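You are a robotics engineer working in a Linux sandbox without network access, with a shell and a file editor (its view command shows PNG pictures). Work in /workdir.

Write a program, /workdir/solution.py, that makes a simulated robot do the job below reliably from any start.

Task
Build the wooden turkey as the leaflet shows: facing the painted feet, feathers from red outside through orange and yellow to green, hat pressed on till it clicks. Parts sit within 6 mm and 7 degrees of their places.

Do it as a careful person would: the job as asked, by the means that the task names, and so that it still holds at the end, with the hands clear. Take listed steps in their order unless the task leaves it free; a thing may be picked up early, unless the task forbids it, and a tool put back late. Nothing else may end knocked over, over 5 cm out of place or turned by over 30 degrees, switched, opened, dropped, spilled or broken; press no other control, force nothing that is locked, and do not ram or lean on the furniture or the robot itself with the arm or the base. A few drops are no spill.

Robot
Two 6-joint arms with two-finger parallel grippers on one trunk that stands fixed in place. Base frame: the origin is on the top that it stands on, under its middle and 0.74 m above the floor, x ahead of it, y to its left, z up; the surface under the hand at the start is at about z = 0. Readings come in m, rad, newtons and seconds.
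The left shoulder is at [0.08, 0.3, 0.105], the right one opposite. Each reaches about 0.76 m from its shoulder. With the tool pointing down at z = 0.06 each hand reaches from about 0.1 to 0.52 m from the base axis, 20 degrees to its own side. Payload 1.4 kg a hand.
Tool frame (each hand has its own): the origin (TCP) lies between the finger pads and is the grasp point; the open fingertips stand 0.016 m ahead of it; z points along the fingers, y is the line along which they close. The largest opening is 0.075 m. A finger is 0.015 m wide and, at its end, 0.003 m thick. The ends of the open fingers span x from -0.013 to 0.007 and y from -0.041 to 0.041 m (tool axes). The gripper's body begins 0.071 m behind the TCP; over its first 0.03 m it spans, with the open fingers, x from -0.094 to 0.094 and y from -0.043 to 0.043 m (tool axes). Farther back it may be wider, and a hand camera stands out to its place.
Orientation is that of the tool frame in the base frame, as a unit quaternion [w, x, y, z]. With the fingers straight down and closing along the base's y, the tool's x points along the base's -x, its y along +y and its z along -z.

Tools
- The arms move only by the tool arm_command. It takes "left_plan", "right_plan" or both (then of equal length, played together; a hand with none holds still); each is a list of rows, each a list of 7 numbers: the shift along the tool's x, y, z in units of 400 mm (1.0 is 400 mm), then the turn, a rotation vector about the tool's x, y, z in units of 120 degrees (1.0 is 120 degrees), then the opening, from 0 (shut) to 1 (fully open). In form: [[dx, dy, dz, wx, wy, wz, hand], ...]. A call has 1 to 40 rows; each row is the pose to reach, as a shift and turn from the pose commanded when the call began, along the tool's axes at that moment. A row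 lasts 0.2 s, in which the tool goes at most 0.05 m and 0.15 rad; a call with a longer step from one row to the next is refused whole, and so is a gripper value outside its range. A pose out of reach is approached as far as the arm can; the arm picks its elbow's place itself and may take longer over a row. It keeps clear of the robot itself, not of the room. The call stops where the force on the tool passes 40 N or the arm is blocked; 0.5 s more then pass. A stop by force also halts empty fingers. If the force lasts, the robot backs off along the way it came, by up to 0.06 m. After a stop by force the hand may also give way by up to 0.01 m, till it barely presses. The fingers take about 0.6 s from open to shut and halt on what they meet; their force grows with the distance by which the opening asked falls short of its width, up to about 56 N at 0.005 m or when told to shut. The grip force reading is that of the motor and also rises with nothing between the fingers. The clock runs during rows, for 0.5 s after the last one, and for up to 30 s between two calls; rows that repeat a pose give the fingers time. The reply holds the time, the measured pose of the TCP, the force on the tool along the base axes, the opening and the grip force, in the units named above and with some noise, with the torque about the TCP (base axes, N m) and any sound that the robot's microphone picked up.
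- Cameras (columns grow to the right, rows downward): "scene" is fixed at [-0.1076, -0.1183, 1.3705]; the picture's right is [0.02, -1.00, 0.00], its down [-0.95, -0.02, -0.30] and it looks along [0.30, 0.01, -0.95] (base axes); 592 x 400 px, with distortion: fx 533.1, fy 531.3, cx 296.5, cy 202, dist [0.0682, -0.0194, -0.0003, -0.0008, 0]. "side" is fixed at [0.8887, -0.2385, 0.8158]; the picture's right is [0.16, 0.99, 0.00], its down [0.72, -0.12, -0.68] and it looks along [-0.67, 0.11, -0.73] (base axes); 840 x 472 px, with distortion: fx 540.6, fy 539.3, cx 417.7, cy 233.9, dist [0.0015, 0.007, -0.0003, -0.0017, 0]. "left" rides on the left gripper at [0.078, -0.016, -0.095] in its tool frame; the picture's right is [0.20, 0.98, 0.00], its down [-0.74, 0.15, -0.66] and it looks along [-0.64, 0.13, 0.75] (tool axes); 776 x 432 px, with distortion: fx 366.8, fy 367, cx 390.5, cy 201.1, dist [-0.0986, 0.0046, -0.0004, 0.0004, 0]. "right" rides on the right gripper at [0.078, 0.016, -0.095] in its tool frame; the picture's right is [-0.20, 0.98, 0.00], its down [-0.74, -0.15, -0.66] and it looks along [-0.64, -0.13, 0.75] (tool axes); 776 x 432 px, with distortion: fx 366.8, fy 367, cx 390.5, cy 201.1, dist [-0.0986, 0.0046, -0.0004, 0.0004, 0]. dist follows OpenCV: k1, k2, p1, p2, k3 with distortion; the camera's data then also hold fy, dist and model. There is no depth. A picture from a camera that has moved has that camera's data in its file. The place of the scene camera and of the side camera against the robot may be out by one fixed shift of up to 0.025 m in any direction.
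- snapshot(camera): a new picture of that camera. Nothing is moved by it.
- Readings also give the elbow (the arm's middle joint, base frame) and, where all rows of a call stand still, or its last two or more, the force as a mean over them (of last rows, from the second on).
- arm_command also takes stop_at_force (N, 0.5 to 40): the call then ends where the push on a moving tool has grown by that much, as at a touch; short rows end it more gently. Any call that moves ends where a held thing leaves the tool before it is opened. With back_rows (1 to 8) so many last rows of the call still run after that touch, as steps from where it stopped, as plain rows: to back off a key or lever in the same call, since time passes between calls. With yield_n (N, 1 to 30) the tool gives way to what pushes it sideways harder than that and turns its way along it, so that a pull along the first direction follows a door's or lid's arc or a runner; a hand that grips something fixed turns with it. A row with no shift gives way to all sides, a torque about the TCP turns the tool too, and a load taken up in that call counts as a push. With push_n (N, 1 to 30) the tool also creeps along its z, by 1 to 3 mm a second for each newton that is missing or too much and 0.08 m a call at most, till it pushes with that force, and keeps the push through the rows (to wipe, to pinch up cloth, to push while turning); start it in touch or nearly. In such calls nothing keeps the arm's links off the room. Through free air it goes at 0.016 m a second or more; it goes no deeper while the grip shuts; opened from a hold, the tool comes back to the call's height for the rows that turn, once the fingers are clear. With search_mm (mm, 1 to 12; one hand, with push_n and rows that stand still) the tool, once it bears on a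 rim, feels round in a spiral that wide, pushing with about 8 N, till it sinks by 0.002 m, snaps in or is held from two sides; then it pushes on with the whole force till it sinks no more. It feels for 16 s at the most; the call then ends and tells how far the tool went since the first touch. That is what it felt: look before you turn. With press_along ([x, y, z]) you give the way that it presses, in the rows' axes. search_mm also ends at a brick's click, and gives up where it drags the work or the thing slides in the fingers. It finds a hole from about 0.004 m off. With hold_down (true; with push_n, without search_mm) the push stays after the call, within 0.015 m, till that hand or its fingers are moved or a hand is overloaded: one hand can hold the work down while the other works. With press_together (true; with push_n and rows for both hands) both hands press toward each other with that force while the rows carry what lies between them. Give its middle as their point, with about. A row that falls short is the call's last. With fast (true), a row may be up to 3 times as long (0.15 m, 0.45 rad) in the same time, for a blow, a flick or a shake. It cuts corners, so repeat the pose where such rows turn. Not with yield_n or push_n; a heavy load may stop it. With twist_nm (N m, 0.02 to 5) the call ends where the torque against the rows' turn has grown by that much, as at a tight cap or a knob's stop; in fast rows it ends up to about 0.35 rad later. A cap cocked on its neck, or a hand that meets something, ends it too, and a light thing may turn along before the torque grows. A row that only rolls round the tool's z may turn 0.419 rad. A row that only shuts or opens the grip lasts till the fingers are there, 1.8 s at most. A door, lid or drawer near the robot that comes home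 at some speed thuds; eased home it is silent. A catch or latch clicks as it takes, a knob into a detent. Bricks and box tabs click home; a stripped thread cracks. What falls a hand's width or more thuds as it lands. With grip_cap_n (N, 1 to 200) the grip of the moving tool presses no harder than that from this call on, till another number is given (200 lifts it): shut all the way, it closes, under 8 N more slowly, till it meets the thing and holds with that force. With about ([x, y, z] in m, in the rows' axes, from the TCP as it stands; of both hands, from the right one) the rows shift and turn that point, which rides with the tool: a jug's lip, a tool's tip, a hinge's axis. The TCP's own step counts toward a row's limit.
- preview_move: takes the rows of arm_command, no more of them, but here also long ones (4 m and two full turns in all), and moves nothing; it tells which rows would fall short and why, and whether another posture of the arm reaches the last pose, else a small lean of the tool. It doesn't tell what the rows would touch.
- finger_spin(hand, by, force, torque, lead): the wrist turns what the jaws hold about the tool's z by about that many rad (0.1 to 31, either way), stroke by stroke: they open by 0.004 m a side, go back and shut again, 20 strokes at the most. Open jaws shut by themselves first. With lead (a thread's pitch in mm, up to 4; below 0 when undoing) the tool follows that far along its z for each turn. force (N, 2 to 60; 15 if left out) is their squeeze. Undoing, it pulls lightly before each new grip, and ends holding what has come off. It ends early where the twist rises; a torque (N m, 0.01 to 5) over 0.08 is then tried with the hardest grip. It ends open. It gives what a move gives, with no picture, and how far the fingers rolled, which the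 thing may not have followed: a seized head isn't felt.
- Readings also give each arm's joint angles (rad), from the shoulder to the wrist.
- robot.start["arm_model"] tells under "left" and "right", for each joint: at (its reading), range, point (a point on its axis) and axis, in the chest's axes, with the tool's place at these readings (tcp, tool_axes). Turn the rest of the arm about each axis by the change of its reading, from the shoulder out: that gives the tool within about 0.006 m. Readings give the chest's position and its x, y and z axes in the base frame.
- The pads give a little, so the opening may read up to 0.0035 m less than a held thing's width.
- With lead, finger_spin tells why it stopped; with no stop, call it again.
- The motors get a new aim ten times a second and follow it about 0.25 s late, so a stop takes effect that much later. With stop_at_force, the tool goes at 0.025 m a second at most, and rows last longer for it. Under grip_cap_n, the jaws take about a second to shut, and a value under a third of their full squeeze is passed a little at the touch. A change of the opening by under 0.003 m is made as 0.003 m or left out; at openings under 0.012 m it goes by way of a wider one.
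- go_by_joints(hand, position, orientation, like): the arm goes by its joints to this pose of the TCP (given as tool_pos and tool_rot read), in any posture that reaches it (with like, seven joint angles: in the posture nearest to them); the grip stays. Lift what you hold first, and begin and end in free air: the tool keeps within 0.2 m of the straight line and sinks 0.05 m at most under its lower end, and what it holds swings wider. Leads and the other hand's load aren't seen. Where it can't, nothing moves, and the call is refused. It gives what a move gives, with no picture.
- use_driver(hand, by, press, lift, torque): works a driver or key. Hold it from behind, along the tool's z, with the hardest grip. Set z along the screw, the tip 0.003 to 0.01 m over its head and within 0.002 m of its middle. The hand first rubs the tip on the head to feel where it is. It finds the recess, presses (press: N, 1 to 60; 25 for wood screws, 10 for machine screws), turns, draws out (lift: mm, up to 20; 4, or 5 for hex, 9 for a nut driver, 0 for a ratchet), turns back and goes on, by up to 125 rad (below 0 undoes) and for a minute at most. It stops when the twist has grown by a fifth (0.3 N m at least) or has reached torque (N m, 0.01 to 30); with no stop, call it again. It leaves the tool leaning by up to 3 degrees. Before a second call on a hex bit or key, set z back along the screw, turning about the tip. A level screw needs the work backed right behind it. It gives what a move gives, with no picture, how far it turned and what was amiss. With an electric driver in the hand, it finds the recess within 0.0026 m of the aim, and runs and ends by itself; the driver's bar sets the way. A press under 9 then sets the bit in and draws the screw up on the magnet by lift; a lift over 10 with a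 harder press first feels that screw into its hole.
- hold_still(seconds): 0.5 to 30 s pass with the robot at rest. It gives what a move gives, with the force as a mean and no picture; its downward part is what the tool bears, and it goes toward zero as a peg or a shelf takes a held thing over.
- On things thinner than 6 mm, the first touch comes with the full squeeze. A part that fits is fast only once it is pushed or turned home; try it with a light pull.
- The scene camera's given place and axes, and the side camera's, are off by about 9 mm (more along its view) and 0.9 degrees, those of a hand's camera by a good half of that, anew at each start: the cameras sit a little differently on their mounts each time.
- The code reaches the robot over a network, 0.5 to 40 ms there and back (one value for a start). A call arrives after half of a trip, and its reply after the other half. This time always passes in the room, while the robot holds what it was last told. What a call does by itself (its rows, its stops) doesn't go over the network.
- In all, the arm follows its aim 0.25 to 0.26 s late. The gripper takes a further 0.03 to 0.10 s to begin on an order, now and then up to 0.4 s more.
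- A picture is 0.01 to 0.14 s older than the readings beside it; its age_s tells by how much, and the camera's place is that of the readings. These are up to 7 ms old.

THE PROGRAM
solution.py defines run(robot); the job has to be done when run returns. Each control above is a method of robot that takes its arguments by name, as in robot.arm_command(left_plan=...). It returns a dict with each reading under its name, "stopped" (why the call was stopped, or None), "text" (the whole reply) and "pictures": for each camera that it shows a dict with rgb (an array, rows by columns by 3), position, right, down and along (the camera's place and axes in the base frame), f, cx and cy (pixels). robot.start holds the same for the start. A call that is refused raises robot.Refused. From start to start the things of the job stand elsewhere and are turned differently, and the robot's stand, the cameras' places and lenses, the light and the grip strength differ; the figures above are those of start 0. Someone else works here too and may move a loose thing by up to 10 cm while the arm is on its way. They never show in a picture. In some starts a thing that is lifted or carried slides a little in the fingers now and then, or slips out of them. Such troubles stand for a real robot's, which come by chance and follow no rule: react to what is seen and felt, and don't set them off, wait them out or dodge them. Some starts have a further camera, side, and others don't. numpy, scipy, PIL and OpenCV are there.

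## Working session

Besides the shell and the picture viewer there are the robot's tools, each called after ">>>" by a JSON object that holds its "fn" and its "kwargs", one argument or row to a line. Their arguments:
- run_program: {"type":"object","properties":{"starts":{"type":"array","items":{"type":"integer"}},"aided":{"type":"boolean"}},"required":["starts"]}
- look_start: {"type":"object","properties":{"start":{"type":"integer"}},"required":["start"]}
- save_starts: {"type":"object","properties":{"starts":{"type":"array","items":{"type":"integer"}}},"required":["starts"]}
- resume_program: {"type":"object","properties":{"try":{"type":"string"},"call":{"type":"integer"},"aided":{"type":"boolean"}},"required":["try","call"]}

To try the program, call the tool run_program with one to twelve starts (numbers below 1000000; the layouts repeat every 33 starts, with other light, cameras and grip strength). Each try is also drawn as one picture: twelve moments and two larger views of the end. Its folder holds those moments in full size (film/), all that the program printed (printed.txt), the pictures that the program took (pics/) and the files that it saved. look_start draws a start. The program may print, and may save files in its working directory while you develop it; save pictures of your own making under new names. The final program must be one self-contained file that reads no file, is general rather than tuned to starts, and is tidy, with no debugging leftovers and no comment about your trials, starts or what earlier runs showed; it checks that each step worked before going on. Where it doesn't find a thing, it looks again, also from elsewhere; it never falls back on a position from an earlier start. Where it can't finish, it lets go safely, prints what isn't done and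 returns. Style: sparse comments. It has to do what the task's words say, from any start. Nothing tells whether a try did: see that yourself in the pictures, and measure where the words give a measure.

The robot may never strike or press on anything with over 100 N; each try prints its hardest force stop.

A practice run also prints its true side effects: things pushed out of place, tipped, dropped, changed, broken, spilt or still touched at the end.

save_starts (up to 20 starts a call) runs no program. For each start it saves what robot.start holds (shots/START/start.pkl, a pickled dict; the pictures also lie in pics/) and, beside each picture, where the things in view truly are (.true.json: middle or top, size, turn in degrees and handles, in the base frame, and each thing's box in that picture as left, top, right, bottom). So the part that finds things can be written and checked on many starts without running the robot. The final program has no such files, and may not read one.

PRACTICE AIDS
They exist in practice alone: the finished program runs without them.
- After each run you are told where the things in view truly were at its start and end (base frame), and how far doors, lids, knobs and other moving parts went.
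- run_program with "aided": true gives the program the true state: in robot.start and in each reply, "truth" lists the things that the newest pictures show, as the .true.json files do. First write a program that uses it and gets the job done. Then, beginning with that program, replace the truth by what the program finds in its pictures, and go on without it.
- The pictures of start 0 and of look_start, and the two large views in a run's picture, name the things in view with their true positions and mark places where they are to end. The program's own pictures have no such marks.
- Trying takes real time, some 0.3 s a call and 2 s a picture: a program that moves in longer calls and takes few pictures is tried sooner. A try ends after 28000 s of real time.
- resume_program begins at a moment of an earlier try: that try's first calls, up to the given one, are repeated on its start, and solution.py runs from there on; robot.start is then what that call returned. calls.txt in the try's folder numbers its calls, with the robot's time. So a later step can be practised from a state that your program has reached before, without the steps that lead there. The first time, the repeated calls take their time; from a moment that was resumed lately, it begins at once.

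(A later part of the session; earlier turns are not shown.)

>>> {"fn": "run_program", "kwargs": {
  "starts": [140,141,142,143,144,145,146,147,148,149]
}}

```text
start 140: the program ran to its end; ended at 1177 s after 972 calls; force stops 0; side effects: none; picture: runs/049_start140/film.png
truly, at the start (base frame, m): turkey stand middle [0.351, -0.091, 0.013], turned -38.0 degrees; tail block middle [0.426, -0.36, 0.069], turned -87.0 degrees; turkey body middle [0.378, -0.591, 0.053], turned -87.0 degrees; turkey wing middle [0.275, -0.354, 0.032], turned 93.0 degrees; turkey wing middle [0.281, -0.462, 0.032], turned -87.0 degrees; turkey head middle [0.606, -0.458, 0.009], turned -171.0 degrees; red feather middle [0.373, 0.21, 0.076], turned -87.0 degrees; orange feather middle [0.449, 0.294, 0.076], turned -87.0 degrees; yellow feather middle [0.466, 0.133, 0.076], turned -87.0 degrees; green feather middle [0.365, 0.263, 0.076], turned -87.0 degrees; yellow feather middle [0.461, 0.241, 0.076], turned -87.0 degrees; orange feather middle [0.375, 0.156, 0.076], turned -87.0 degrees; red feather middle [0.464, 0.187, 0.076], turned -87.0 degrees; turkey hat middle [0.244, 0.173, 0.015], turned -83.0 degrees; feather holder middle [0.413, 0.212, 0.011], turned -87.0 degrees; parts holder middle [0.353, -0.404, 0.013], turned -87.0 degrees
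truly, at the end (base frame, m): turkey stand middle [0.351, -0.091, 0.013], turned -38.0 degrees; tail block middle [0.379, -0.055, 0.069], turned -38.0 degrees; turkey body middle [0.342, -0.103, 0.065], turned -38.0 degrees; turkey wing middle [0.389, -0.141, 0.079], turned -38.0 degrees; turkey wing middle [0.295, -0.065, 0.079], turned 142.0 degrees; turkey head middle [0.339, -0.107, 0.148], turned -40.0 degrees; red feather middle [0.311, 0.001, 0.137], turned 142.0 degrees; orange feather middle [0.328, -0.018, 0.158], turned 142.0 degrees; yellow feather middle [0.352, -0.034, 0.172], turned -38.0 degrees; green feather middle [0.376, -0.055, 0.177], turned 142.0 degrees; yellow feather middle [0.405, -0.079, 0.172], turned -38.0 degrees; orange feather middle [0.428, -0.097, 0.158], turned -38.0 degrees; red feather middle [0.448, -0.11, 0.137], turned 142.0 degrees; turkey hat middle [0.342, -0.103, 0.205], turned -176.0 degrees; parts holder middle [0.353, -0.404, 0.013], turned -87.0 degrees; feather holder middle [0.413, 0.211, 0.011], turned -88.0 degrees
The turkey is built.

start 141: the program ran to its end; ended at 898 s after 754 calls; force stops 0; side effects: none; picture: runs/049_start141/film.png
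truly, at the start (base frame, m): turkey stand middle [0.325, -0.175, 0.013], turned 142.0 degrees; tail block middle [0.334, -0.473, 0.069], turned -114.0 degrees; turkey body middle [0.071, -0.517, 0.053], turned -7.0 degrees; turkey wing middle [0.204, -0.398, 0.032], turned 66.0 degrees; turkey wing middle [0.159, -0.497, 0.032], turned -114.0 degrees; turkey head middle [0.299, -0.682, 0.009], turned -43.0 degrees; red feather middle [0.302, 0.072, 0.076], turned -91.0 degrees; orange feather middle [0.393, 0.152, 0.076], turned -91.0 degrees; yellow feather middle [0.391, -0.01, 0.076], turned -91.0 degrees; green feather middle [0.303, 0.126, 0.076], turned -91.0 degrees; yellow feather middle [0.393, 0.098, 0.076], turned -91.0 degrees; orange feather middle [0.301, 0.018, 0.076], turned -91.0 degrees; red feather middle [0.392, 0.044, 0.076], turned -91.0 degrees; turkey hat middle [0.345, 0.261, 0.015], turned 43.0 degrees; turkey leaflet middle [0.582, -0.143, 0.133], turned -88.0 degrees; feather holder middle [0.344, 0.071, 0.011], turned -91.0 degrees
truly, at the end (base frame, m): turkey stand middle [0.325, -0.175, 0.013], turned 142.0 degrees; tail block middle [0.298, -0.21, 0.069], turned -38.0 degrees; turkey body middle [0.335, -0.163, 0.065], turned -38.0 degrees; turkey wing middle [0.383, -0.2, 0.079], turned -38.0 degrees; turkey wing middle [0.287, -0.126, 0.079], turned 142.0 degrees; turkey head middle [0.338, -0.16, 0.148], turned 143.0 degrees; red feather middle [0.366, -0.266, 0.137], turned -38.0 degrees; orange feather middle [0.247, -0.172, 0.158], turned -38.0 degrees; yellow feather middle [0.325, -0.232, 0.172], turned -38.0 degrees; green feather middle [0.296, -0.212, 0.177], turned -38.0 degrees; yellow feather middle [0.271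, -0.189, 0.172], turned -38.0 degrees; orange feather middle [0.347, -0.251, 0.158], turned -38.0 degrees; red feather middle [0.228, -0.157, 0.137], turned 142.0 degrees; turkey hat middle [0.335, -0.163, 0.205], turned -34.0 degrees; feather holder middle [0.345, 0.072, 0.011], turned -91.0 degrees
hat: the hat is not as it was thought to be
hat: the hat is not as it was thought to be
hat: the left arm was stopped: stopped in row 8 (left hand): the held thing left the tool; the commanded pose is now the measured one
The turkey is built.

start 142: the program ran to its end; ended at 2326 s after 1422 calls; force stops 0; side effects: none; picture: runs/049_start142/film.png
truly, at the start (base frame, m): turkey stand middle [0.366, -0.182, 0.013], turned -57.0 degrees; tail block middle [0.465, -0.529, 0.069], turned -96.0 degrees; turkey body middle [0.192, -0.312, 0.053], turned -73.0 degrees; turkey wing middle [0.317, -0.5, 0.032], turned 84.0 degrees; turkey wing middle [0.307, -0.608, 0.032], turned -96.0 degrees; turkey head middle [0.464, -0.37, 0.009], turned 82.0 degrees; red feather middle [0.34, 0.071, 0.076], turned -68.0 degrees; orange feather middle [0.393, 0.18, 0.076], turned -68.0 degrees; yellow feather middle [0.454, 0.03, 0.076], turned -68.0 degrees; green feather middle [0.32, 0.121, 0.076], turned -68.0 degrees; yellow feather middle [0.413, 0.13, 0.076], turned -68.0 degrees; orange feather middle [0.36, 0.021, 0.076], turned -68.0 degrees; red feather middle [0.434, 0.08, 0.076], turned -68.0 degrees; turkey hat middle [0.136, -0.016, 0.015], turned 0.0 degrees; feather holder middle [0.379, 0.087, 0.011], turned -68.0 degrees; turkey leaflet middle [0.674, -0.216, 0.133], turned -91.0 degrees
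truly, at the end (base frame, m): turkey stand middle [0.369, -0.186, 0.013], turned -57.0 degrees; tail block middle [0.407, -0.162, 0.069], turned -57.0 degrees; turkey body middle [0.357, -0.194, 0.065], turned -57.0 degrees; turkey wing middle [0.39, -0.245, 0.079], turned -57.0 degrees; turkey wing middle [0.325, -0.142, 0.08], turned 123.0 degrees; turkey head middle [0.354, -0.197, 0.148], turned -57.0 degrees; red feather middle [0.359, -0.088, 0.137], turned -57.0 degrees; orange feather middle [0.373, -0.108, 0.158], turned -57.0 degrees; yellow feather middle [0.426, -0.191, 0.172], turned -57.0 degrees; green feather middle [0.407, -0.161, 0.177], turned -58.0 degrees; yellow feather middle [0.388, -0.132, 0.172], turned -57.0 degrees; orange feather middle [0.442, -0.215, 0.158], turned 123.0 degrees; red feather middle [0.454, -0.236, 0.137], turned -57.0 degrees; turkey hat middle [0.358, -0.194, 0.205], turned -144.0 degrees; feather holder middle [0.379, 0.087, 0.011], turned -68.0 degrees
wing: the wing does not go in
wing: the wing does not go in
wing: the wing does not go in
wing: the wing does not go in
wing: the wing does not go in
The turkey is built.

start 143: the program ran to its end; ended at 1174 s after 971 calls; force stops 0; side effects: none; picture: runs/049_start143/film.png
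truly, at the start (base frame, m): turkey stand middle [0.356, -0.204, 0.013], turned -8.0 degrees; tail block middle [0.433, -0.41, 0.069], turned -85.0 degrees; turkey body middle [0.537, -0.427, 0.053], turned -114.0 degrees; turkey wing middle [0.283, -0.409, 0.032], turned 95.0 degrees; turkey wing middle [0.293, -0.518, 0.032], turned -85.0 degrees; turkey head middle [0.164, -0.408, 0.009], turned -119.0 degrees; red feather middle [0.273, 0.166, 0.076], turned -109.0 degrees; orange feather middle [0.384, 0.214, 0.076], turned -109.0 degrees; yellow feather middle [0.332, 0.061, 0.076], turned -109.0 degrees; green feather middle [0.29, 0.212, 0.076], turned -109.0 degrees; yellow feather middle [0.367, 0.163, 0.076], turned -109.0 degrees; orange feather middle [0.256, 0.115, 0.076], turned -109.0 degrees; red feather middle [0.35, 0.112, 0.076], turned -109.0 degrees; turkey hat middle [0.49, 0.156, 0.015], turned 25.0 degrees; feather holder middle [0.313, 0.153, 0.011], turned -109.0 degrees; parts holder middle [0.362, -0.457, 0.013], turned -85.0 degrees
truly, at the end (base frame, m): turkey stand middle [0.356, -0.204, 0.013], turned -8.0 degrees; tail block middle [0.363, -0.159, 0.069], turned -8.0 degrees; turkey body middle [0.354, -0.219, 0.065], turned 171.0 degrees; turkey wing middle [0.294, -0.21, 0.079], turned 171.0 degrees; turkey wing middle [0.414, -0.227, 0.079], turned -9.0 degrees; turkey head middle [0.353, -0.223, 0.148], turned -9.0 degrees; red feather middle [0.276, -0.145, 0.137], turned -8.0 degrees; orange feather middle [0.426, -0.166, 0.158], turned 172.0 degrees; yellow feather middle [0.328, -0.154, 0.172], turned 172.0 degrees; green feather middle [0.363, -0.159, 0.177], turned 172.0 degrees; yellow feather middle [0.397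, -0.164, 0.172], turned 172.0 degrees; orange feather middle [0.3, -0.148, 0.158], turned 172.0 degrees; red feather middle [0.45, -0.172, 0.137], turned 172.0 degrees; turkey hat middle [0.354, -0.218, 0.205], turned -23.0 degrees; feather holder middle [0.314, 0.153, 0.011], turned -109.0 degrees
The turkey is built.

start 144: the program ran to its end; ended at 928 s after 786 calls; force stops 0; side effects: none; picture: runs/049_start144/film.png
truly, at the start (base frame, m): turkey stand middle [0.377, -0.149, 0.013], turned 118.0 degrees; tail block middle [0.466, -0.469, 0.069], turned -89.0 degrees; turkey body middle [0.209, -0.422, 0.053], turned 18.0 degrees; turkey wing middle [0.315, -0.458, 0.032], turned 91.0 degrees; turkey wing middle [0.317, -0.567, 0.032], turned -89.0 degrees; turkey head middle [0.291, -0.344, 0.01], turned -120.0 degrees; red feather middle [0.24, 0.107, 0.076], turned -87.0 degrees; orange feather middle [0.326, 0.193, 0.076], turned -87.0 degrees; yellow feather middle [0.334, 0.031, 0.076], turned -87.0 degrees; green feather middle [0.237, 0.161, 0.076], turned -87.0 degrees; yellow feather middle [0.328, 0.139, 0.076], turned -87.0 degrees; orange feather middle [0.243, 0.053, 0.076], turned -87.0 degrees; red feather middle [0.331, 0.085, 0.076], turned -87.0 degrees; turkey hat middle [0.111, 0.01, 0.015], turned 72.0 degrees; parts holder middle [0.391, -0.511, 0.013], turned -89.0 degrees; feather holder middle [0.282, 0.109, 0.011], turned -87.0 degrees
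truly, at the end (base frame, m): turkey stand middle [0.377, -0.149, 0.013], turned 118.0 degrees; tail block middle [0.338, -0.17, 0.069], turned -62.0 degrees; turkey body middle [0.39, -0.142, 0.065], turned 118.0 degrees; turkey wing middle [0.362, -0.088, 0.079], turned 118.0 degrees; turkey wing middle [0.419, -0.195, 0.079], turned -62.0 degrees; turkey head middle [0.394, -0.139, 0.148], turned 118.0 degrees; red feather middle [0.378, -0.248, 0.137], turned -62.0 degrees; orange feather middle [0.308, -0.113, 0.158], turned -62.0 degrees; yellow feather middle [0.354, -0.201, 0.172], turned -62.0 degrees; green feather middle [0.338, -0.17, 0.177], turned 117.0 degrees; yellow feather middle [0.322, -0.139, 0.172], turned -62.0 degrees; orange feather middle [0.367, -0.227, 0.158], turned -62.0 degrees; red feather middle [0.297, -0.092, 0.137], turned -62.0 degrees; turkey hat middle [0.39, -0.141, 0.205], turned -91.0 degrees; feather holder middle [0.282, 0.11, 0.011], turned -87.0 degrees
The turkey is built.

start 145: the program ran to its end; ended at 970 s after 822 calls; force stops 0; side effects: none; picture: runs/049_start145/film.png
truly, at the start (base frame, m): turkey stand middle [0.314, -0.173, 0.013], turned 85.0 degrees; tail block middle [0.445, -0.43, 0.069], turned -90.0 degrees; turkey body middle [0.543, -0.548, 0.053], turned 22.0 degrees; turkey wing middle [0.295, -0.415, 0.032], turned 90.0 degrees; turkey wing middle [0.295, -0.525, 0.032], turned -90.0 degrees; turkey head middle [0.432, -0.65, 0.009], turned -32.0 degrees; red feather middle [0.271, 0.103, 0.076], turned -115.0 degrees; orange feather middle [0.387, 0.137, 0.076], turned -115.0 degrees; yellow feather middle [0.317, -0.009, 0.076], turned -115.0 degrees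; green feather middle [0.294, 0.151, 0.076], turned -115.0 degrees; yellow feather middle [0.364, 0.089, 0.076], turned -115.0 degrees; orange feather middle [0.248, 0.054, 0.076], turned -115.0 degrees; red feather middle [0.34, 0.04, 0.076], turned -115.0 degrees; turkey hat middle [0.191, 0.255, 0.015], turned -86.0 degrees; parts holder middle [0.37, -0.47, 0.013], turned -90.0 degrees; feather holder middle [0.309, 0.085, 0.011], turned -115.0 degrees
truly, at the end (base frame, m): turkey stand middle [0.315, -0.173, 0.013], turned 85.0 degrees; tail block middle [0.27, -0.169, 0.069], turned 85.0 degrees; turkey body middle [0.33, -0.173, 0.065], turned 85.0 degrees; turkey wing middle [0.335, -0.113, 0.079], turned 85.0 degrees; turkey wing middle [0.324, -0.234, 0.079], turned -95.0 degrees; turkey head middle [0.335, -0.174, 0.148], turned 85.0 degrees; red feather middle [0.277, -0.081, 0.137], turned -95.0 degrees; orange feather middle [0.274, -0.105, 0.158], turned -95.0 degrees; yellow feather middle [0.269, -0.204, 0.172], turned -95.0 degrees; green feather middle [0.271, -0.17, 0.177], turned -96.0 degrees; yellow feather middle [0.27, -0.134, 0.172], turned -95.0 degrees; orange feather middle [0.261, -0.233, 0.158], turned -95.0 degrees; red feather middle [0.261, -0.257, 0.137], turned -95.0 degrees; turkey hat middle [0.33, -0.174, 0.205], turned -26.0 degrees; feather holder middle [0.309, 0.085, 0.011], turned -115.0 degrees
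green: the right arm was stopped: stopped in row 14 (right hand): the held thing left the tool; the commanded pose is now the measured one
The turkey is built.

start 146: the program ran to its end; ended at 915 s after 799 calls; force stops 0; side effects: none; picture: runs/049_start146/film.png
truly, at the start (base frame, m): turkey stand middle [0.206, -0.056, 0.013], turned 71.0 degrees; tail block middle [0.374, -0.379, 0.069], turned -118.0 degrees; turkey body middle [0.544, -0.418, 0.053], turned -24.0 degrees; turkey wing middle [0.249, -0.296, 0.032], turned 62.0 degrees; turkey wing middle [0.197, -0.392, 0.032], turned -118.0 degrees; turkey head middle [0.122, -0.452, 0.012], turned 149.0 degrees; red feather middle [0.347, 0.232, 0.076], turned -86.0 degrees; orange feather middle [0.434, 0.313, 0.076], turned -87.0 degrees; yellow feather middle [0.442, 0.156, 0.076], turned -86.0 degrees; green feather middle [0.344, 0.286, 0.076], turned -86.0 degrees; yellow feather middle [0.437, 0.269, 0.076], turned -86.0 degrees; orange feather middle [0.35, 0.178, 0.076], turned -86.0 degrees; red feather middle [0.438, 0.21, 0.076], turned -86.0 degrees; turkey hat middle [0.243, 0.129, 0.015], turned -22.0 degrees; feather holder middle [0.389, 0.234, 0.011], turned -86.0 degrees; parts holder middle [0.289, -0.379, 0.013], turned -118.0 degrees
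truly, at the end (base frame, m): turkey stand middle [0.206, -0.056, 0.013], turned 71.0 degrees; tail block middle [0.163, -0.042, 0.069], turned -109.0 degrees; turkey body middle [0.22, -0.061, 0.065], turned 71.0 degrees; turkey wing middle [0.24, -0.004, 0.079], turned 71.0 degrees; turkey wing middle [0.201, -0.118, 0.079], turned -109.0 degrees; turkey head middle [0.224, -0.062, 0.148], turned 71.0 degrees; red feather middle [0.135, -0.126, 0.137], turned -109.0 degrees; orange feather middle [0.184, 0.018, 0.158], turned 71.0 degrees; yellow feather middle [0.152, -0.075, 0.172], turned 71.0 degrees; green feather middle [0.163, -0.042, 0.177], turned 72.0 degrees; yellow feather middle [0.175, -0.01, 0.172], turned -109.0 degrees; orange feather middle [0.143, -0.103, 0.158], turned 71.0 degrees; red feather middle [0.191, 0.041, 0.137], turned -109.0 degrees; turkey hat middle [0.22, -0.061, 0.205], turned -116.0 degrees; feather holder middle [0.391, 0.236, 0.011], turned -86.0 degrees
orange: the orange is not as it was thought to be
The turkey is built.

start 147: the program ran to its end; ended at 1006 s after 846 calls; force stops 0; side effects: none; picture: runs/049_start147/film.png
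truly, at the start (base frame, m): turkey stand middle [0.411, -0.076, 0.013], turned -150.0 degrees; tail block middle [0.468, -0.348, 0.069], turned -96.0 degrees; turkey body middle [0.192, -0.309, 0.053], turned 156.0 degrees; turkey wing middle [0.32, -0.317, 0.032], turned 84.0 degrees; turkey wing middle [0.308, -0.425, 0.032], turned -96.0 degrees; turkey head middle [0.162, -0.436, 0.009], turned -23.0 degrees; red feather middle [0.285, 0.212, 0.076], turned -91.0 degrees; orange feather middle [0.376, 0.296, 0.076], turned -91.0 degrees; yellow feather middle [0.373, 0.134, 0.076], turned -91.0 degrees; green feather middle [0.286, 0.271, 0.076], turned -91.0 degrees; yellow feather middle [0.375, 0.242, 0.076], turned -91.0 degrees; orange feather middle [0.284, 0.163, 0.076], turned -91.0 degrees; red feather middle [0.374, 0.188, 0.076], turned -91.0 degrees; turkey hat middle [0.207, 0.176, 0.015], turned 104.0 degrees; parts holder middle [0.389, -0.38, 0.013], turned -96.0 degrees; feather holder middle [0.327, 0.216, 0.011], turned -91.0 degrees
truly, at the end (base frame, m): turkey stand middle [0.411, -0.076, 0.013], turned -150.0 degrees; tail block middle [0.434, -0.115, 0.069], turned -150.0 degrees; turkey body middle [0.403, -0.063, 0.065], turned 30.0 degrees; turkey wing middle [0.351, -0.093, 0.079], turned -150.0 degrees; turkey wing middle [0.455, -0.033, 0.079], turned 30.0 degrees; turkey head middle [0.401, -0.059, 0.148], turned -145.0 degrees; red feather middle [0.358, -0.159, 0.137], turned -150.0 degrees; orange feather middle [0.378, -0.146, 0.158], turned -150.0 degrees; yellow feather middle [0.463, -0.097, 0.172], turned -150.0 degrees; green feather middle [0.434, -0.115, 0.177], turned -149.0 degrees; yellow feather middle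 [0.403, -0.131, 0.172], turned -150.0 degrees; orange feather middle [0.488, -0.082, 0.158], turned -150.0 degrees; red feather middle [0.509, -0.069, 0.137], turned -150.0 degrees; turkey hat middle [0.403, -0.063, 0.205], turned 47.0 degrees; feather holder middle [0.328, 0.216, 0.011], turned -91.0 degrees; parts holder middle [0.389, -0.38, 0.013], turned -96.0 degrees
The turkey is built.

start 148: the program ran to its end; ended at 908 s after 813 calls; force stops 0; side effects: none; picture: runs/049_start148/film.png
truly, at the start (base frame, m): turkey stand middle [0.236, -0.114, 0.013], turned -32.0 degrees; tail block middle [0.445, -0.33, 0.069], turned -90.0 degrees; turkey body middle [0.419, -0.551, 0.053], turned -67.0 degrees; turkey wing middle [0.295, -0.316, 0.032], turned 90.0 degrees; turkey wing middle [0.295, -0.425, 0.032], turned -90.0 degrees; turkey head middle [0.448, -0.113, 0.009], turned 88.0 degrees; red feather middle [0.34, 0.242, 0.076], turned -83.0 degrees; orange feather middle [0.42, 0.333, 0.076], turned -83.0 degrees; yellow feather middle [0.435, 0.166, 0.076], turned -83.0 degrees; green feather middle [0.334, 0.295, 0.076], turned -83.0 degrees; yellow feather middle [0.426, 0.279, 0.076], turned -83.0 degrees; orange feather middle [0.346, 0.188, 0.076], turned -83.0 degrees; red feather middle [0.432, 0.225, 0.076], turned -83.0 degrees; turkey hat middle [0.234, 0.062, 0.015], turned -68.0 degrees; feather holder middle [0.382, 0.247, 0.011], turned -83.0 degrees; parts holder middle [0.37, -0.37, 0.013], turned -90.0 degrees
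truly, at the end (base frame, m): turkey stand middle [0.236, -0.114, 0.013], turned -32.0 degrees; tail block middle [0.26, -0.076, 0.069], turned -32.0 degrees; turkey body middle [0.228, -0.127, 0.065], turned -33.0 degrees; turkey wing middle [0.178, -0.095, 0.079], turned 147.0 degrees; turkey wing middle [0.279, -0.16, 0.079], turned -33.0 degrees; turkey head middle [0.226, -0.131, 0.148], turned -33.0 degrees; red feather middle [0.185, -0.03, 0.137], turned -32.0 degrees; orange feather middle [0.314, -0.11, 0.158], turned -32.0 degrees; yellow feather middle [0.23, -0.058, 0.172], turned -32.0 degrees; green feather middle [0.261, -0.074, 0.177], turned 148.0 degrees; yellow feather middle [0.291, -0.092, 0.172], turned -32.0 degrees; orange feather middle [0.206, -0.043, 0.158], turned -32.0 degrees; red feather middle [0.335, -0.123, 0.137], turned -32.0 degrees; turkey hat middle [0.228, -0.127, 0.205], turned -9.0 degrees; parts holder middle [0.37, -0.37, 0.013], turned -90.0 degrees; feather holder middle [0.382, 0.247, 0.011], turned -83.0 degrees
wing: the wing does not go home
The turkey is built.

start 149: the program ran to its end; ended at 803 s after 693 calls; force stops 0; side effects: none; picture: runs/049_start149/film.png
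truly, at the start (base frame, m): turkey stand middle [0.276, -0.17, 0.013], turned 162.0 degrees; tail block middle [0.444, -0.434, 0.069], turned -82.0 degrees; turkey body middle [0.152, -0.463, 0.053], turned -128.0 degrees; turkey wing middle [0.294, -0.44, 0.032], turned 98.0 degrees; turkey wing middle [0.309, -0.548, 0.032], turned -82.0 degrees; turkey head middle [0.348, -0.319, 0.009], turned 92.0 degrees; red feather middle [0.312, 0.112, 0.076], turned -61.0 degrees; orange feather middle [0.352, 0.226, 0.076], turned -61.0 degrees; yellow feather middle [0.43, 0.085, 0.076], turned -61.0 degrees; green feather middle [0.286, 0.159, 0.076], turned -61.0 degrees; yellow feather middle [0.378, 0.179, 0.076], turned -61.0 degrees; orange feather middle [0.338, 0.065, 0.076], turned -61.0 degrees; red feather middle [0.404, 0.132, 0.076], turned -61.0 degrees; turkey hat middle [0.147, 0.235, 0.015], turned -13.0 degrees; feather holder middle [0.349, 0.132, 0.011], turned -61.0 degrees; parts holder middle [0.376, -0.484, 0.013], turned -82.0 degrees
truly, at the end (base frame, m): turkey stand middle [0.276, -0.17, 0.013], turned 162.0 degrees; tail block middle [0.263, -0.213, 0.069], turned -18.0 degrees; turkey body middle [0.281, -0.156, 0.065], turned -18.0 degrees; turkey wing middle [0.338, -0.175, 0.079], turned -18.0 degrees; turkey wing middle [0.223, -0.138, 0.079], turned 162.0 degrees; turkey head middle [0.282, -0.152, 0.148], turned 162.0 degrees; red feather middle [0.347, -0.24, 0.137], turned 162.0 degrees; orange feather middle [0.202, -0.193, 0.158], turned 162.0 degrees; yellow feather middle [0.296, -0.222, 0.172], turned 162.0 degrees; green feather middle [0.263, -0.21, 0.177], turned 162.0 degrees; yellow feather middle [0.23, -0.201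, 0.172], turned 162.0 degrees; orange feather middle [0.324, -0.231, 0.158], turned 162.0 degrees; red feather middle [0.179, -0.186, 0.137], turned 162.0 degrees; turkey hat middle [0.281, -0.156, 0.205], turned 61.0 degrees; feather holder middle [0.349, 0.132, 0.011], turned -61.0 degrees
The turkey is built.
```

```bash
cd /workdir; N=20 dev/S 049
```

```text
## 049_start140 time 1318 1162 972 1177.2 click True ho 12 helper 5 short 2 2 -2 -2 0 0 3 3 3 3 -1 -1 2 2 1 1 -2 -2 -0 -0 
  RESYNC right call 356 [-13.   -8.6  48.6  -9.3  -1.4  -1.9]
  RESYNC right call 382 [45.5 -1.2 -9.4  6.3 42.7 30.6]
  RESYNC right call 472 [ 10.3   9.5 -42.4  18.4   7.1  -8.8]
## 049_start141 time 948 825 754 897.6 click True ho 5 helper 4 short 1 1 0 0 -0 -0 0 0 1 1 -0 -0 4 4 -0 -0 1 1 -0 -0 
  RENAMED [('orange', 'red', True, array([138.9,   0.4,   0. ,   0.1])), ('red', 'orange', False, array([0., 0., 0., 0.]))]
  FOUND orange in left at [298.6  13.2  75.9] z [ 0. -0.  1.] in quiver was None
  SHIFT 37 stand on table [-4.3 -8.4 -0. ] 0deg
  SHIFT 37 rack on table [-6.5 -7.8  0. ] 0deg
  SHIFT 37 quiver on table [-2.6 -8.5  0. ] 0deg
  SHIFT 37 body on table [-6.8 -6.7 -0. ] 0deg
  SHIFT 37 head on table [-8.4 -8.6  3. ] 2deg
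  SHIFT 37 hat on table [-1.1 -8.6  0. ] 0deg
  SHIFT 284 hat on table [ 18.2 -12.3   0.1] 2deg
!!! MISHAP call 284 the hat is not as it was thought to be
!!! MISHAP call 293 the hat is not as it was thought to be
  FOUND hat in left at [412.  197.4  14.8] z [ 0. -0.  1.] in None was [359.5 231.1  14.7]
  REPLY 321 stopped in row 8 (left hand): the held thing left the tool; the commanded pose is now the measured one | heard: thud / stopped in row 8 (l
!!! MISHAP call 321 the left arm was stopped: stopped in row 8 (left hand): the held thing left the tool; the commanded pose is now the measured one
  FOUND hat in scene at [585.8 116.8  14.8] z [-0.  0.  1.] in None was None
  SHIFT 329 stand on table [-3.1 -9.7  0. ] 1deg
  SHIFT 356 stand on table [2.5 7.7 0.3] 1deg
## 049_start142 time 2725 2563 1422 2326.3 click True ho 5 helper 27 short 0 0 -0 -0 -0 -0 0 0 1 1 2 2 2 2 2 2 -1 -1 0 0 
  SHIFT 115 body in hand [ 2.3  0.3 -4.1] 1deg
  SHIFT 115 head on table [-1.4 -6.2 -0. ] 4deg
!!! MISHAP call 362 the wing does not go in
!!! MISHAP call 491 the wing does not go in
!!! MISHAP call 615 the wing does not go in
!!! MISHAP call 749 the wing does not go in
!!! MISHAP call 866 the wing does not go in
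  RESYNC right call 1136 [ -1.8  -7.8  40.7 -12.2   5.6  10.3]
## 049_start143 time 1290 1141 971 1173.7 click True ho 10 helper 8 short 1 1 0 0 -1 -1 0 0 1 1 2 2 1 1 1 1 2 2 1 1 
## 049_start144 time 1071 932 786 928.1 click True ho 6 helper 5 short 1 1 1 1 0 0 2 2 0 0 1 1 2 2 -1 -1 2 2 2 2 
  FOUND wing in right at [ 320.5 -465.6   31.9] z [-0.  0.  1.] in rack was None
  SHIFT 29 head on table [-3.8 -3.2 -9.4] 180deg
  RESYNC left call 243 [ 23.6 -35.   50.4 -18.6  -4.8 -10.7]
## 049_start145 time 1086 927 822 969.8 click True ho 7 helper 2 short 2 2 1 1 0 0 1 1 -0 -0 1 1 1 1 0 0 -0 -0 -0 -0 
  REPLY 730 stopped in row 14 (right hand): the held thing left the tool; the commanded pose is now the measured one | heard: thud / stopped in row 14
!!! MISHAP call 730 the right arm was stopped: stopped in row 14 (right hand): the held thing left the tool; the commanded pose is now the measured on
  FOUND green in scene at [ 124.5 -156.5    2.9] z [-0.3 -0.9  0. ] in None was None
## 049_start146 time 1019 865 799 914.5 click True ho 9 helper 4 short 1 1 1 1 0 0 -1 -1 1 1 1 1 -1 -1 -1 -1 -1 -1 -0 -0 
  FOUND head in right at [ 113.2 -456.1   13.5] z [0.4 0.9 0.2] in None was [ 103.8 -453.7   14.6]
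  SHIFT 388 red in hand [-4.8 -0.7  5.6] 3deg
  RESYNC right call 532 [-5.  -3.6 14.2 42.1 -7.6 -8.4]
!!! MISHAP call 534 the orange is not as it was thought to be
## 049_start147 time 1128 987 846 1005.6 click True ho 7 helper 7 short 3 3 1 1 1 1 -0 -0 -0 -0 -1 -1 -3 -3 2 2 -1 -1 -3 -3 
  FOUND wing in right at [ 312.4 -449.5   31.9] z [0. 0. 1.] in rack was None
  FOUND wing in right at [ 324.  -342.6   31.8] z [-0.  0.  1.] in rack was None
  RESYNC right call 436 [-41.  -16.3  10.9  -2.  -35.3   2.1]
  SHIFT 672 stand on table [4.6 6.1 0.1] 3deg
  SHIFT 680 stand on table [5.4 3.3 0.1] 2deg
  RESYNC right call 722 [ -3.    8.3 -33.5  39.6   4.7   1.3]
  SHIFT 723 stand on table [10.2  9.3 -0.1] 3deg
  SHIFT 726 stand on table [-10.9 -10.5   0.1] 3deg
!!! MISHAP set_right orange call 751 standout 5.4
  RESYNC left call 753 [61.5  0.3  0.1 -4.1 41.1 26.4]
## 049_start148 time 1025 880 813 908.4 click True ho 8 helper 7 short 1 1 1 1 0 0 1 1 1 1 -0 -0 1 1 1 1 0 0 1 1 
  FOUND wing in left at [ 317.1 -300.5   31.8] z [-0. -0.  1.] in rack was None
  SHIFT 45 tail in hand [-1.1 -0.4  5.7] 1deg
!!! MISHAP call 197 the wing does not go home
  SHIFT 204 wing in hand [-3.2  0.2  7.1] 2deg
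## 049_start149 time 885 755 693 803.5 click True ho 5 helper 5 short -1 -1 1 1 2 2 0 0 0 0 -1 -1 -1 -1 0 0 -2 -2 1 1 
  RESYNC right call 276 [ -5.2  -3.2  -1.  -40.5 -12.5  -8.1]
  RESYNC right call 502 [-0.2 -2.3 39.7  3.   0.2  2. ]
```

```bash
cd /workdir; grep -v "fingers [lr]" runs/049_start142/log.txt | awk '/=== step 3|=== step 2/{f=1} f' | cut -c1-170 | head -120
```

```text
=== step 2 wing call 141 t=208.4 real 257
 > confirm call 141 []
 > confirm call 141 []
 > confirm call 141 []
 > confirm call 141 []
 > pick call 141 wing [ 332.4 -506.2   32.6] right at [ 4.  0. 21.] z[  0.   0. -10.] w6 open36 cost0.2 
  look 146 right  [3 seen]
  look 149 right  [3 seen]
  look 152 right  [3 seen]
    shortfall call 156 -0.1 F [-0.8, 0.3, -1.8]
    shortfall call 156 -0.1 F [-0.8, 0.3, -1.8]
  look 157 right wing+(99/99,129,s1,x5) [2 seen]
 > hand_over call 157 wing to left at [48.  0. 14.] z[ 3.  0. 10.] w6 open26 cost0.0 site [245.5 -21.6 317.7]
  look 166 right wing+(92/92,129,s1,x2) [2 seen]
  look 167 left wing+(90/86,136,s1,x3) [9 seen]
  look 170 right wing+(92/91,130,s1,x1) [2 seen]
  look 171 left wing+(87/81,123,s1,x6) [8 seen]
  look 174 right wing+(89/88,129,s1,x1) [2 seen]
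  look 175 left wing+(80/75,121,s1,x2) [7 seen]
  look 182 left wing+(86/79,134,s2,x1) [7 seen]
 > hand_over call 182 wing to right at [ 4.  0. 21.] z[10.  0. -3.] w6 open26 cost0.0 site [433.  103.4 345.2]
  look 189 left wing+(85/79,135,s1,x1) [1 seen]
  look 190 right wing+(99/99,115,s1,x10) [5 seen]
  look 193 left wing+(75/71,135,s1,x1)(75/71,135,s1,x1)(76/73,136,s13,x0) [1 seen]
  look 194 right wing+(90/87,130,s1,x12) [1 seen]
  look 197 left wing+(72/66,134,s1,x0)(72/66,134,s1,x0)(72/69,130,s14,x2) [1 seen]
  look 198 right wing+(88/85,129,s1,x9) [1 seen]
  look 205 right wing+(95/95,112,s1,x2) [1 seen]
 > seat call 205 wing right at [ 5.5 -0.2 21.4] z[10.  0. -3.] w6 open36 cost0.8
  look 210 right wing+(94/90,114,s1,x1) [7 seen]
 > helper_view call 210
    tip call 210 [ 1.6 -3.  14.5] rot [-0.2 -0.1 -0.4] sd [0.6 0.2 0.2] F [-2.7, -1.2, -0.5]
    tip call 212 [ 1.  -0.1  1.5] rot [-0.2  0.1 -0.2] sd [0.7 0.6 0.5] F [2.9, 0.6, 0.9]
  look 213 right wing+(95/89,108,s1,x1) [7 seen]
    tip call 213 [0.2 1.3 0.1] rot [-0.4  0.6  0.3] sd [0.5 0.2 0.2] F [2.9, 0.6, 0.9]
    tip call 215 [-0.3 -1.3  1.9] rot [-0.2 -0.  -0.2] sd [0.5 0.4 0.3] F [2.4, -0.1, 1.8]
  look 216 right wing+(91/85,114,s1,x1) [7 seen]
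    tip call 216 [-0.3 -1.5  2.3] rot [ 0.   0.  -0.2] sd [0.4 0.2 0.2] F [2.4, -0.1, 1.8]
    tip call 218 [-1.3  0.5  2.1] rot [0.1 0.4 0. ] sd [0.5 0.3 0.3] F [1.6, 0.1, 1.6]
  look 219 right wing+(93/87,114,s1,x0) [7 seen]
    tip call 219 [-1.4  0.2  1.9] rot [-0.   0.4  0.1] sd [0.4 0.2 0.1] F [1.6, 0.1, 1.6]
    tip call 221 [-0.9 -0.1  2.7] rot [-0.   0.1 -0. ] sd [0.4 0.2 0.2] F [2.7, -0.2, 1.6]
  look 222 right wing+(92/90,114,s1,x0) [7 seen]
    tip call 222 [-1.  -0.1  2.7] rot [ 0.   0.2 -0.1] sd [0.4 0.2 0.1] F [2.7, -0.2, 1.6]
    tip call 224 [-0.6  0.1 -3.2] rot [-0.2  0.2 -0.1] sd [0.4 0.4 0.3] F [2.5, 0.7, 1.6]
    tip call 226 [-0.6  0.5 -8.3] rot [0.2 0.2 0.1] sd [0.5 0.6 0.5] F [2.1, 0.7, 0.9]
  look 230 right wing+(90/75,41,s1,x0) [7 seen]
    tip call 230 [ -0.    0.1 -19.7] rot [ 0.3  0.2 -0.2] sd [0.3 0.1 0.1] F [-0.4, 0.5, -0.4]
 > let_go call 230 
  look 235 right  [7 seen]
=== step 3 wing call 235 t=303.2 real 363
 > confirm call 235 []
 > confirm call 235 []
 > confirm call 235 []
 > confirm call 235 []
 > pick call 235 wing [ 323.6 -615.1   33. ] right at [18.  0. 20.] z[ 7.  0. -7.] w6 open36 cost0.7 
  look 238 right  [2 seen]
  look 241 right  [2 seen]
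  look 244 right  [2 seen]
  look 247 right  [2 seen]
    shortfall call 251 -0.3 F [-0.3, -0.1, -2.3]
    shortfall call 251 -0.3 F [-0.3, -0.1, -2.3]
  look 252 right wing+(81/73,124,s1,x1) [2 seen]
 > seat call 252 wing right at [17.3 -0.1 21.6] z[ 7.  0. -7.] w6 open36 cost1.1
  look 257 right body+(61/61,74,s1,x2)(64/64,74,s1,x2)(86/86,80,s9,x0) wing+(96/93,124,s1,x1) [12 seen]
 > helper_view call 257
    tip call 257 [ 3.   0.4 15.9] rot [-0.1 -2.   0.9] sd [1.1 0.3 0.4] F [-1.7, -1.0, -1.4]
    tip call 259 [2.3 0.  3.6] rot [0.  0.1 0.1] sd [1.1 0.7 0.6] F [1.4, 2.8, 0.4]
    tip call 261 [1.7 1.5 1.7] rot [-0.1 -0.1 -0.1] sd [1.1 0.7 0.6] F [1.1, 2.7, -0.4]
  look 262 right wing+(97/97,124,s1,x1) [11 seen]
    tip call 262 [1.2 2.2 1.5] rot [-0.  -0.8 -0. ] sd [0.6 0.2 0.2] F [1.1, 2.7, -0.4]
    tip call 264 [-2.   0.6  2.8] rot [ 0.1 -0.3 -0.1] sd [0.7 0.5 0.4] F [1.3, 2.8, 0.1]
    tip call 266 [-0.8  1.   0.9] rot [ 0.2 -0.   0.1] sd [0.7 0.5 0.4] F [1.4, 1.7, 0.2]
  look 267 right wing+(94/94,124,s1,x1) [11 seen]
    tip call 267 [0.2 0.9 1.8] rot [ 0.1 -0.2  0.2] sd [0.5 0.2 0.2] F [1.4, 1.7, 0.2]
    tip call 269 [ 0.2 -0.2  0.7] rot [-0.8 -0.4 -0.1] sd [0.6 0.5 0.4] F [-1.6, 4.8, 4.0]
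    tip call 273 [-1.2 -0.4 -0.7] rot [-0.1 -0.1 -0.2] sd [0.7 0.6 0.5] F [-2.2, 2.1, 0.7]
    tip call 277 [-1.9 -2.9 -0.6] rot [-0.7 -0.1 -0.1] sd [0.7 0.7 0.5] F [-1.6, 1.4, -0.9]
  look 280 right wing+(96/96,127,s3,x1) [11 seen]
    tip call 280 [-5.  -0.7  9.4] rot [-0.5  0.8 -0.1] sd [0.9 0.3 0.4] F [-0.9, -2.4, -1.3]
 > helper_view call 280
    tip call 282 [0.2 0.5 1.5] rot [-0.1  0.1  0.3] sd [1.  0.6 0.6] F [0.9, 2.6, -0.4]
  look 283 right wing+(93/93,121,s1,x0) [11 seen]
    tip call 283 [0.6 0.7 1.3] rot [-0.2 -0.1  0.6] sd [0.6 0.2 0.3] F [0.9, 2.6, -0.4]
    tip call 285 [-1.3  0.8 -0.1] rot [-0.5 -0.4 -0.2] sd [0.7 0.4 0.4] F [-0.9, 4.5, 2.9]
    tip call 289 [-2.4  0.7 -0.6] rot [-0.3 -0.1 -0.3] sd [0.8 0.5 0.5] F [-1.4, 0.4, -0.3]
    tip call 293 [-0.9 -1.5 -1.1] rot [-0.2 -0.6 -0.3] sd [0.8 0.7 0.6] F [0.1, 1.1, -0.8]
    tip call 295 [ 0.2 -2.3 -1.1] rot [-0.5 -0.9 -0.7] sd [0.8 0.7 0.6] F [-3.5, 6.2, 6.5]
    tip call 299 [-0.6 -2.  -0.8] rot [-0.8 -1.  -0.5] sd [0.9 0.8 0.6] F [-2.4, 3.1, 1.2]
    tip call 303 [-1.3 -2.3 -1.8] rot [-0.9 -0.6 -0.5] sd [0.9 0.8 0.6] F [-2.3, 2.3, 1.7]
  look 306 right wing+(97/95,121,s3,x0) [11 seen]
    tip call 306 [-0.1 -2.4 10.2] rot [-0.8 -0.  -0.5] sd [0.9 0.3 0.4] F [0.1, -1.6, -1.1]
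 > helper_view call 306
    tip call 308 [0.8 1.3 2.3] rot [-0.2  0.   0.2] sd [1.  0.5 0.6] F [1.0, 2.3, 0.6]
  look 309 right wing+(94/94,127,s1,x0) [11 seen]
    tip call 309 [2.  1.1 1.7] rot [-0.2 -0.2  0.8] sd [0.5 0.2 0.2] F [1.0, 2.3, 0.6]
    tip call 311 [0.6 1.2 0.7] rot [ 0.2 -0.1  0.4] sd [0.6 0.3 0.3] F [1.6, 2.0, 1.2]
  look 312 right wing+(95/95,127,s1,x0) [11 seen]
    tip call 312 [0.5 1.7 1. ] rot [ 0.3 -0.2  0.3] sd [0.4 0.2 0.2] F [1.6, 2.0, 1.2]
    tip call 314 [-0.4  1.8  0.4] rot [-0.2 -0.3 -0.2] sd [0.5 0.4 0.3] F [-1.9, 4.7, 2.3]
    tip call 318 [-0.5  1.5  0.3] rot [-0.1 -0.4 -0.2] sd [0.6 0.5 0.4] F [-0.8, 1.8, -1.1]
    tip call 322 [-1.8 -0.5 -1.1] rot [-0.4 -0.1 -0.2] sd [0.6 0.6 0.4] F [-2.3, 2.1, -0.3]
    tip call 324 [-0.2 -0.5 -0.3] rot [-1.  -1.  -0.8] sd [0.7 0.7 0.5] F [-1.8, 5.5, 3.2]
    tip call 328 [-0.4 -0.7 -0.4] rot [-0.8 -0.9 -0.6] sd [0.7 0.7 0.5] F [-3.2, 3.5, 1.6]
    tip call 332 [-1.  -1.4 -1.9] rot [-0.8 -0.6 -0.8] sd [0.8 0.8 0.6] F [-2.9, 2.5, 1.7]
  look 335 right wing+(96/96,127,s3,x0) [11 seen]
    tip call 335 [-1.4  0.   9.3] rot [-0.6 -0.6 -0.8] sd [0.7 0.3 0.3] F [-1.2, -2.6, -1.0]
 > helper_view call 335
    tip call 337 [-3.5 -2.1  5.7] rot [-0.4 -0.6 -1. ] sd [0.8 0.4 0.5] F [0.3, 1.4, 0.1]
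    tip call 339 [-2.6 -1.5  3.4] rot [-0.1  0.  -0.4] sd [0.8 0.5 0.5] F [0.7, 1.9, 0.6]
    tip call 341 [-1.4 -1.5  2.5] rot [-0.  -0.1 -0.3] sd [0.8 0.5 0.5] F [0.8, 1.8, 0.7]
  look 342 right wing+(96/96,127,s1,x0) [11 seen]
    tip call 342 [-1.3 -1.4  2.3] rot [-0.2 -0.1 -0. ] sd [0.6 0.2 0.3] F [0.8, 1.8, 0.7]
    tip call 344 [-1.  -1.2  0.5] rot [-0.2 -0.  -0. ] sd [0.6 0.3 0.3] F [-1.2, 4.6, 4.8]
    tip call 348 [ 0.8 -1.5  0.3] rot [-0.3 -0.3  0.1] sd [0.7 0.4 0.4] F [-1.5, 1.7, 0.1]
    tip call 352 [ 0.3 -3.8 -1.8] rot [-0.6 -0.   0.1] sd [0.7 0.6 0.5] F [-2.8, 2.1, 1.4]
    tip call 354 [ 2.1 -4.  -0.9] rot [-1.1 -0.9 -0.6] sd [0.8 0.7 0.5] F [-1.0, 4.4, 4.1]
    tip call 358 [ 1.8 -3.7 -0.8] rot [-0.9 -0.8 -0.4] sd [0.8 0.7 0.5] F [-3.5, 2.4, 1.3]
    tip call 362 [-0.1 -4.4 -2. ] rot [-0.7 -0.7 -0.3] sd [0.8 0.8 0.6] F [-2.6, 3.0, 1.3]
!!! MISHAP call 362 the wing does not go in
```

```bash
cd /workdir; grep -v "fingers [lr]" runs/049_start142/log.txt | awk '/MISHAP call 362/{f=1} f' | grep -v "tip call" | grep -v "look .* right wing+([0-9/,sx]*) \[" | cut -c1-190 | head -70; dev/M 049_start142 2 0.62 257 262 267 280
```

```text
!!! MISHAP call 362 the wing does not go in
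 > recover call 362 []
 > measure_in_hand call 364 
  look 369 left wing+(86/85,117,s7,x1) [7 seen]
=== step 3 wing call 370 t=575.2 real 698
 > seat call 370 wing right at [17.8 -0.3 21.5] z[ 7.  0. -7.] w6 open36 cost1.9
 > helper_view call 375
 > helper_view call 403
 > helper_view call 437
 > helper_view call 466
!!! MISHAP call 491 the wing does not go in
 > recover call 491 []
 > measure_in_hand call 493 
  look 498 left wing+(77/77,161,s8,x2)(76/76,161,s8,x2)(78/78,161,s12,x2) [7 seen]
=== step 3 wing call 499 t=858.8 real 1034
 > seat call 499 wing right at [17.5 -0.2 21.4] z[ 7.  0. -7.] w6 open36 cost2.6
 > helper_view call 504
 > helper_view call 532
 > helper_view call 560
 > helper_view call 590
!!! MISHAP call 615 the wing does not go in
 > recover call 615 []
 > measure_in_hand call 617 
  look 624 left wing+(79/78,184,s10,x4) [4 seen]
  look 625 right wing+(88/77,137,s1,x3) yellow?(80/80,15,s1,x4)(80/80,15,s1,x4)(80/80,15,s9,x0) [2 seen]
=== step 3 wing call 625 t=1140.6 real 1375
 > seat call 625 wing right at [18.  -0.3 21.3] z[ 7.  0. -7.] w6 open36 cost3.4
 > helper_view call 632
 > helper_view call 666
 > helper_view call 692
 > helper_view call 724
!!! MISHAP call 749 the wing does not go in
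 > recover call 749 []
 > measure_in_hand call 751 
  look 758 left wing+(74/72,162,s9,x3)(75/74,162,s9,x2)(73/72,162,s12,x4) [4 seen]
=== step 3 wing call 759 t=1430.9 real 1717
 > seat call 759 wing right at [18.1 -0.3 21. ] z[ 8.  0. -7.] w6 open36 cost4.2
 > helper_view call 766
 > helper_view call 795
 > helper_view call 824
 > helper_view call 853
!!! MISHAP call 866 the wing does not go in
 > recover call 866 []
 > measure_in_hand call 868 
  look 873 left wing+(67/67,166,s9,x0)(67/67,166,s9,x0)(66/66,166,s13,x1) [7 seen]
  look 874 right wing+(85/84,122,s2,x1) yellow?(92/92,13,s1,x3)(92/92,13,s1,x3)(92/92,13,s9,x0) [2 seen]
=== step 3 wing call 874 t=1673.6 real 1997
 > seat call 874 wing right at [17.6 -0.2 20.8] z[ 8.  0. -6.] w6 open36 cost4.9
 > helper_view call 879
 > helper_view call 910
  look 931 right wing+(98/93,80,s1,x0) red?(100/100,10,s0,x0)(100/100,10,s0,x0)(100/100,10,s6,x0) [10 seen]
 > let_go call 939 
  look 944 right  [11 seen]
=== step 4 head call 944 t=1792.0 real 2156
 > confirm call 944 []
 > confirm call 944 []
 > confirm call 944 []
 > confirm call 944 []
 > pick call 944 head [ 480.1 -379.     7.7] right at [ 0.   8.4 52. ] z[  0. -10.  -0.] w42 open72 cost0.2 
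  look 949 right  [3 seen]
  look 952 right  [3 seen]
  look 955 right  [2 seen]
  look 960 right head+(99/92,158,s4,x1) [3 seen]
 > hand_over call 960 head to left at [ 0.  0. 14.] z[0. 9. 5.] w20 open40 cost0.0 site [442.1  44.1 260.2]
  look 967 right head+(98/97,156,s1,x0) [5 seen]
  look 968 left stand?(55/55,27,s1,x25)(20/20,23,s0,x2)(60/60,25,s10,x1) head+(94/79,180,s1,x11) red+(37/32,193,s1,x12)(96/96,189,s3,x6)(98/98,193,s12,x1) [11 seen]
  look 971 right head+(97/97,155,s1,x1) [5 seen]
  look 972 left head+(95/72,177,s1,x8) [11 seen]
  look 975 right head+(96/94,156,s0,x1) [5 seen]
  look 976 left head+(90/73,190,s1,x6) [10 seen]
```

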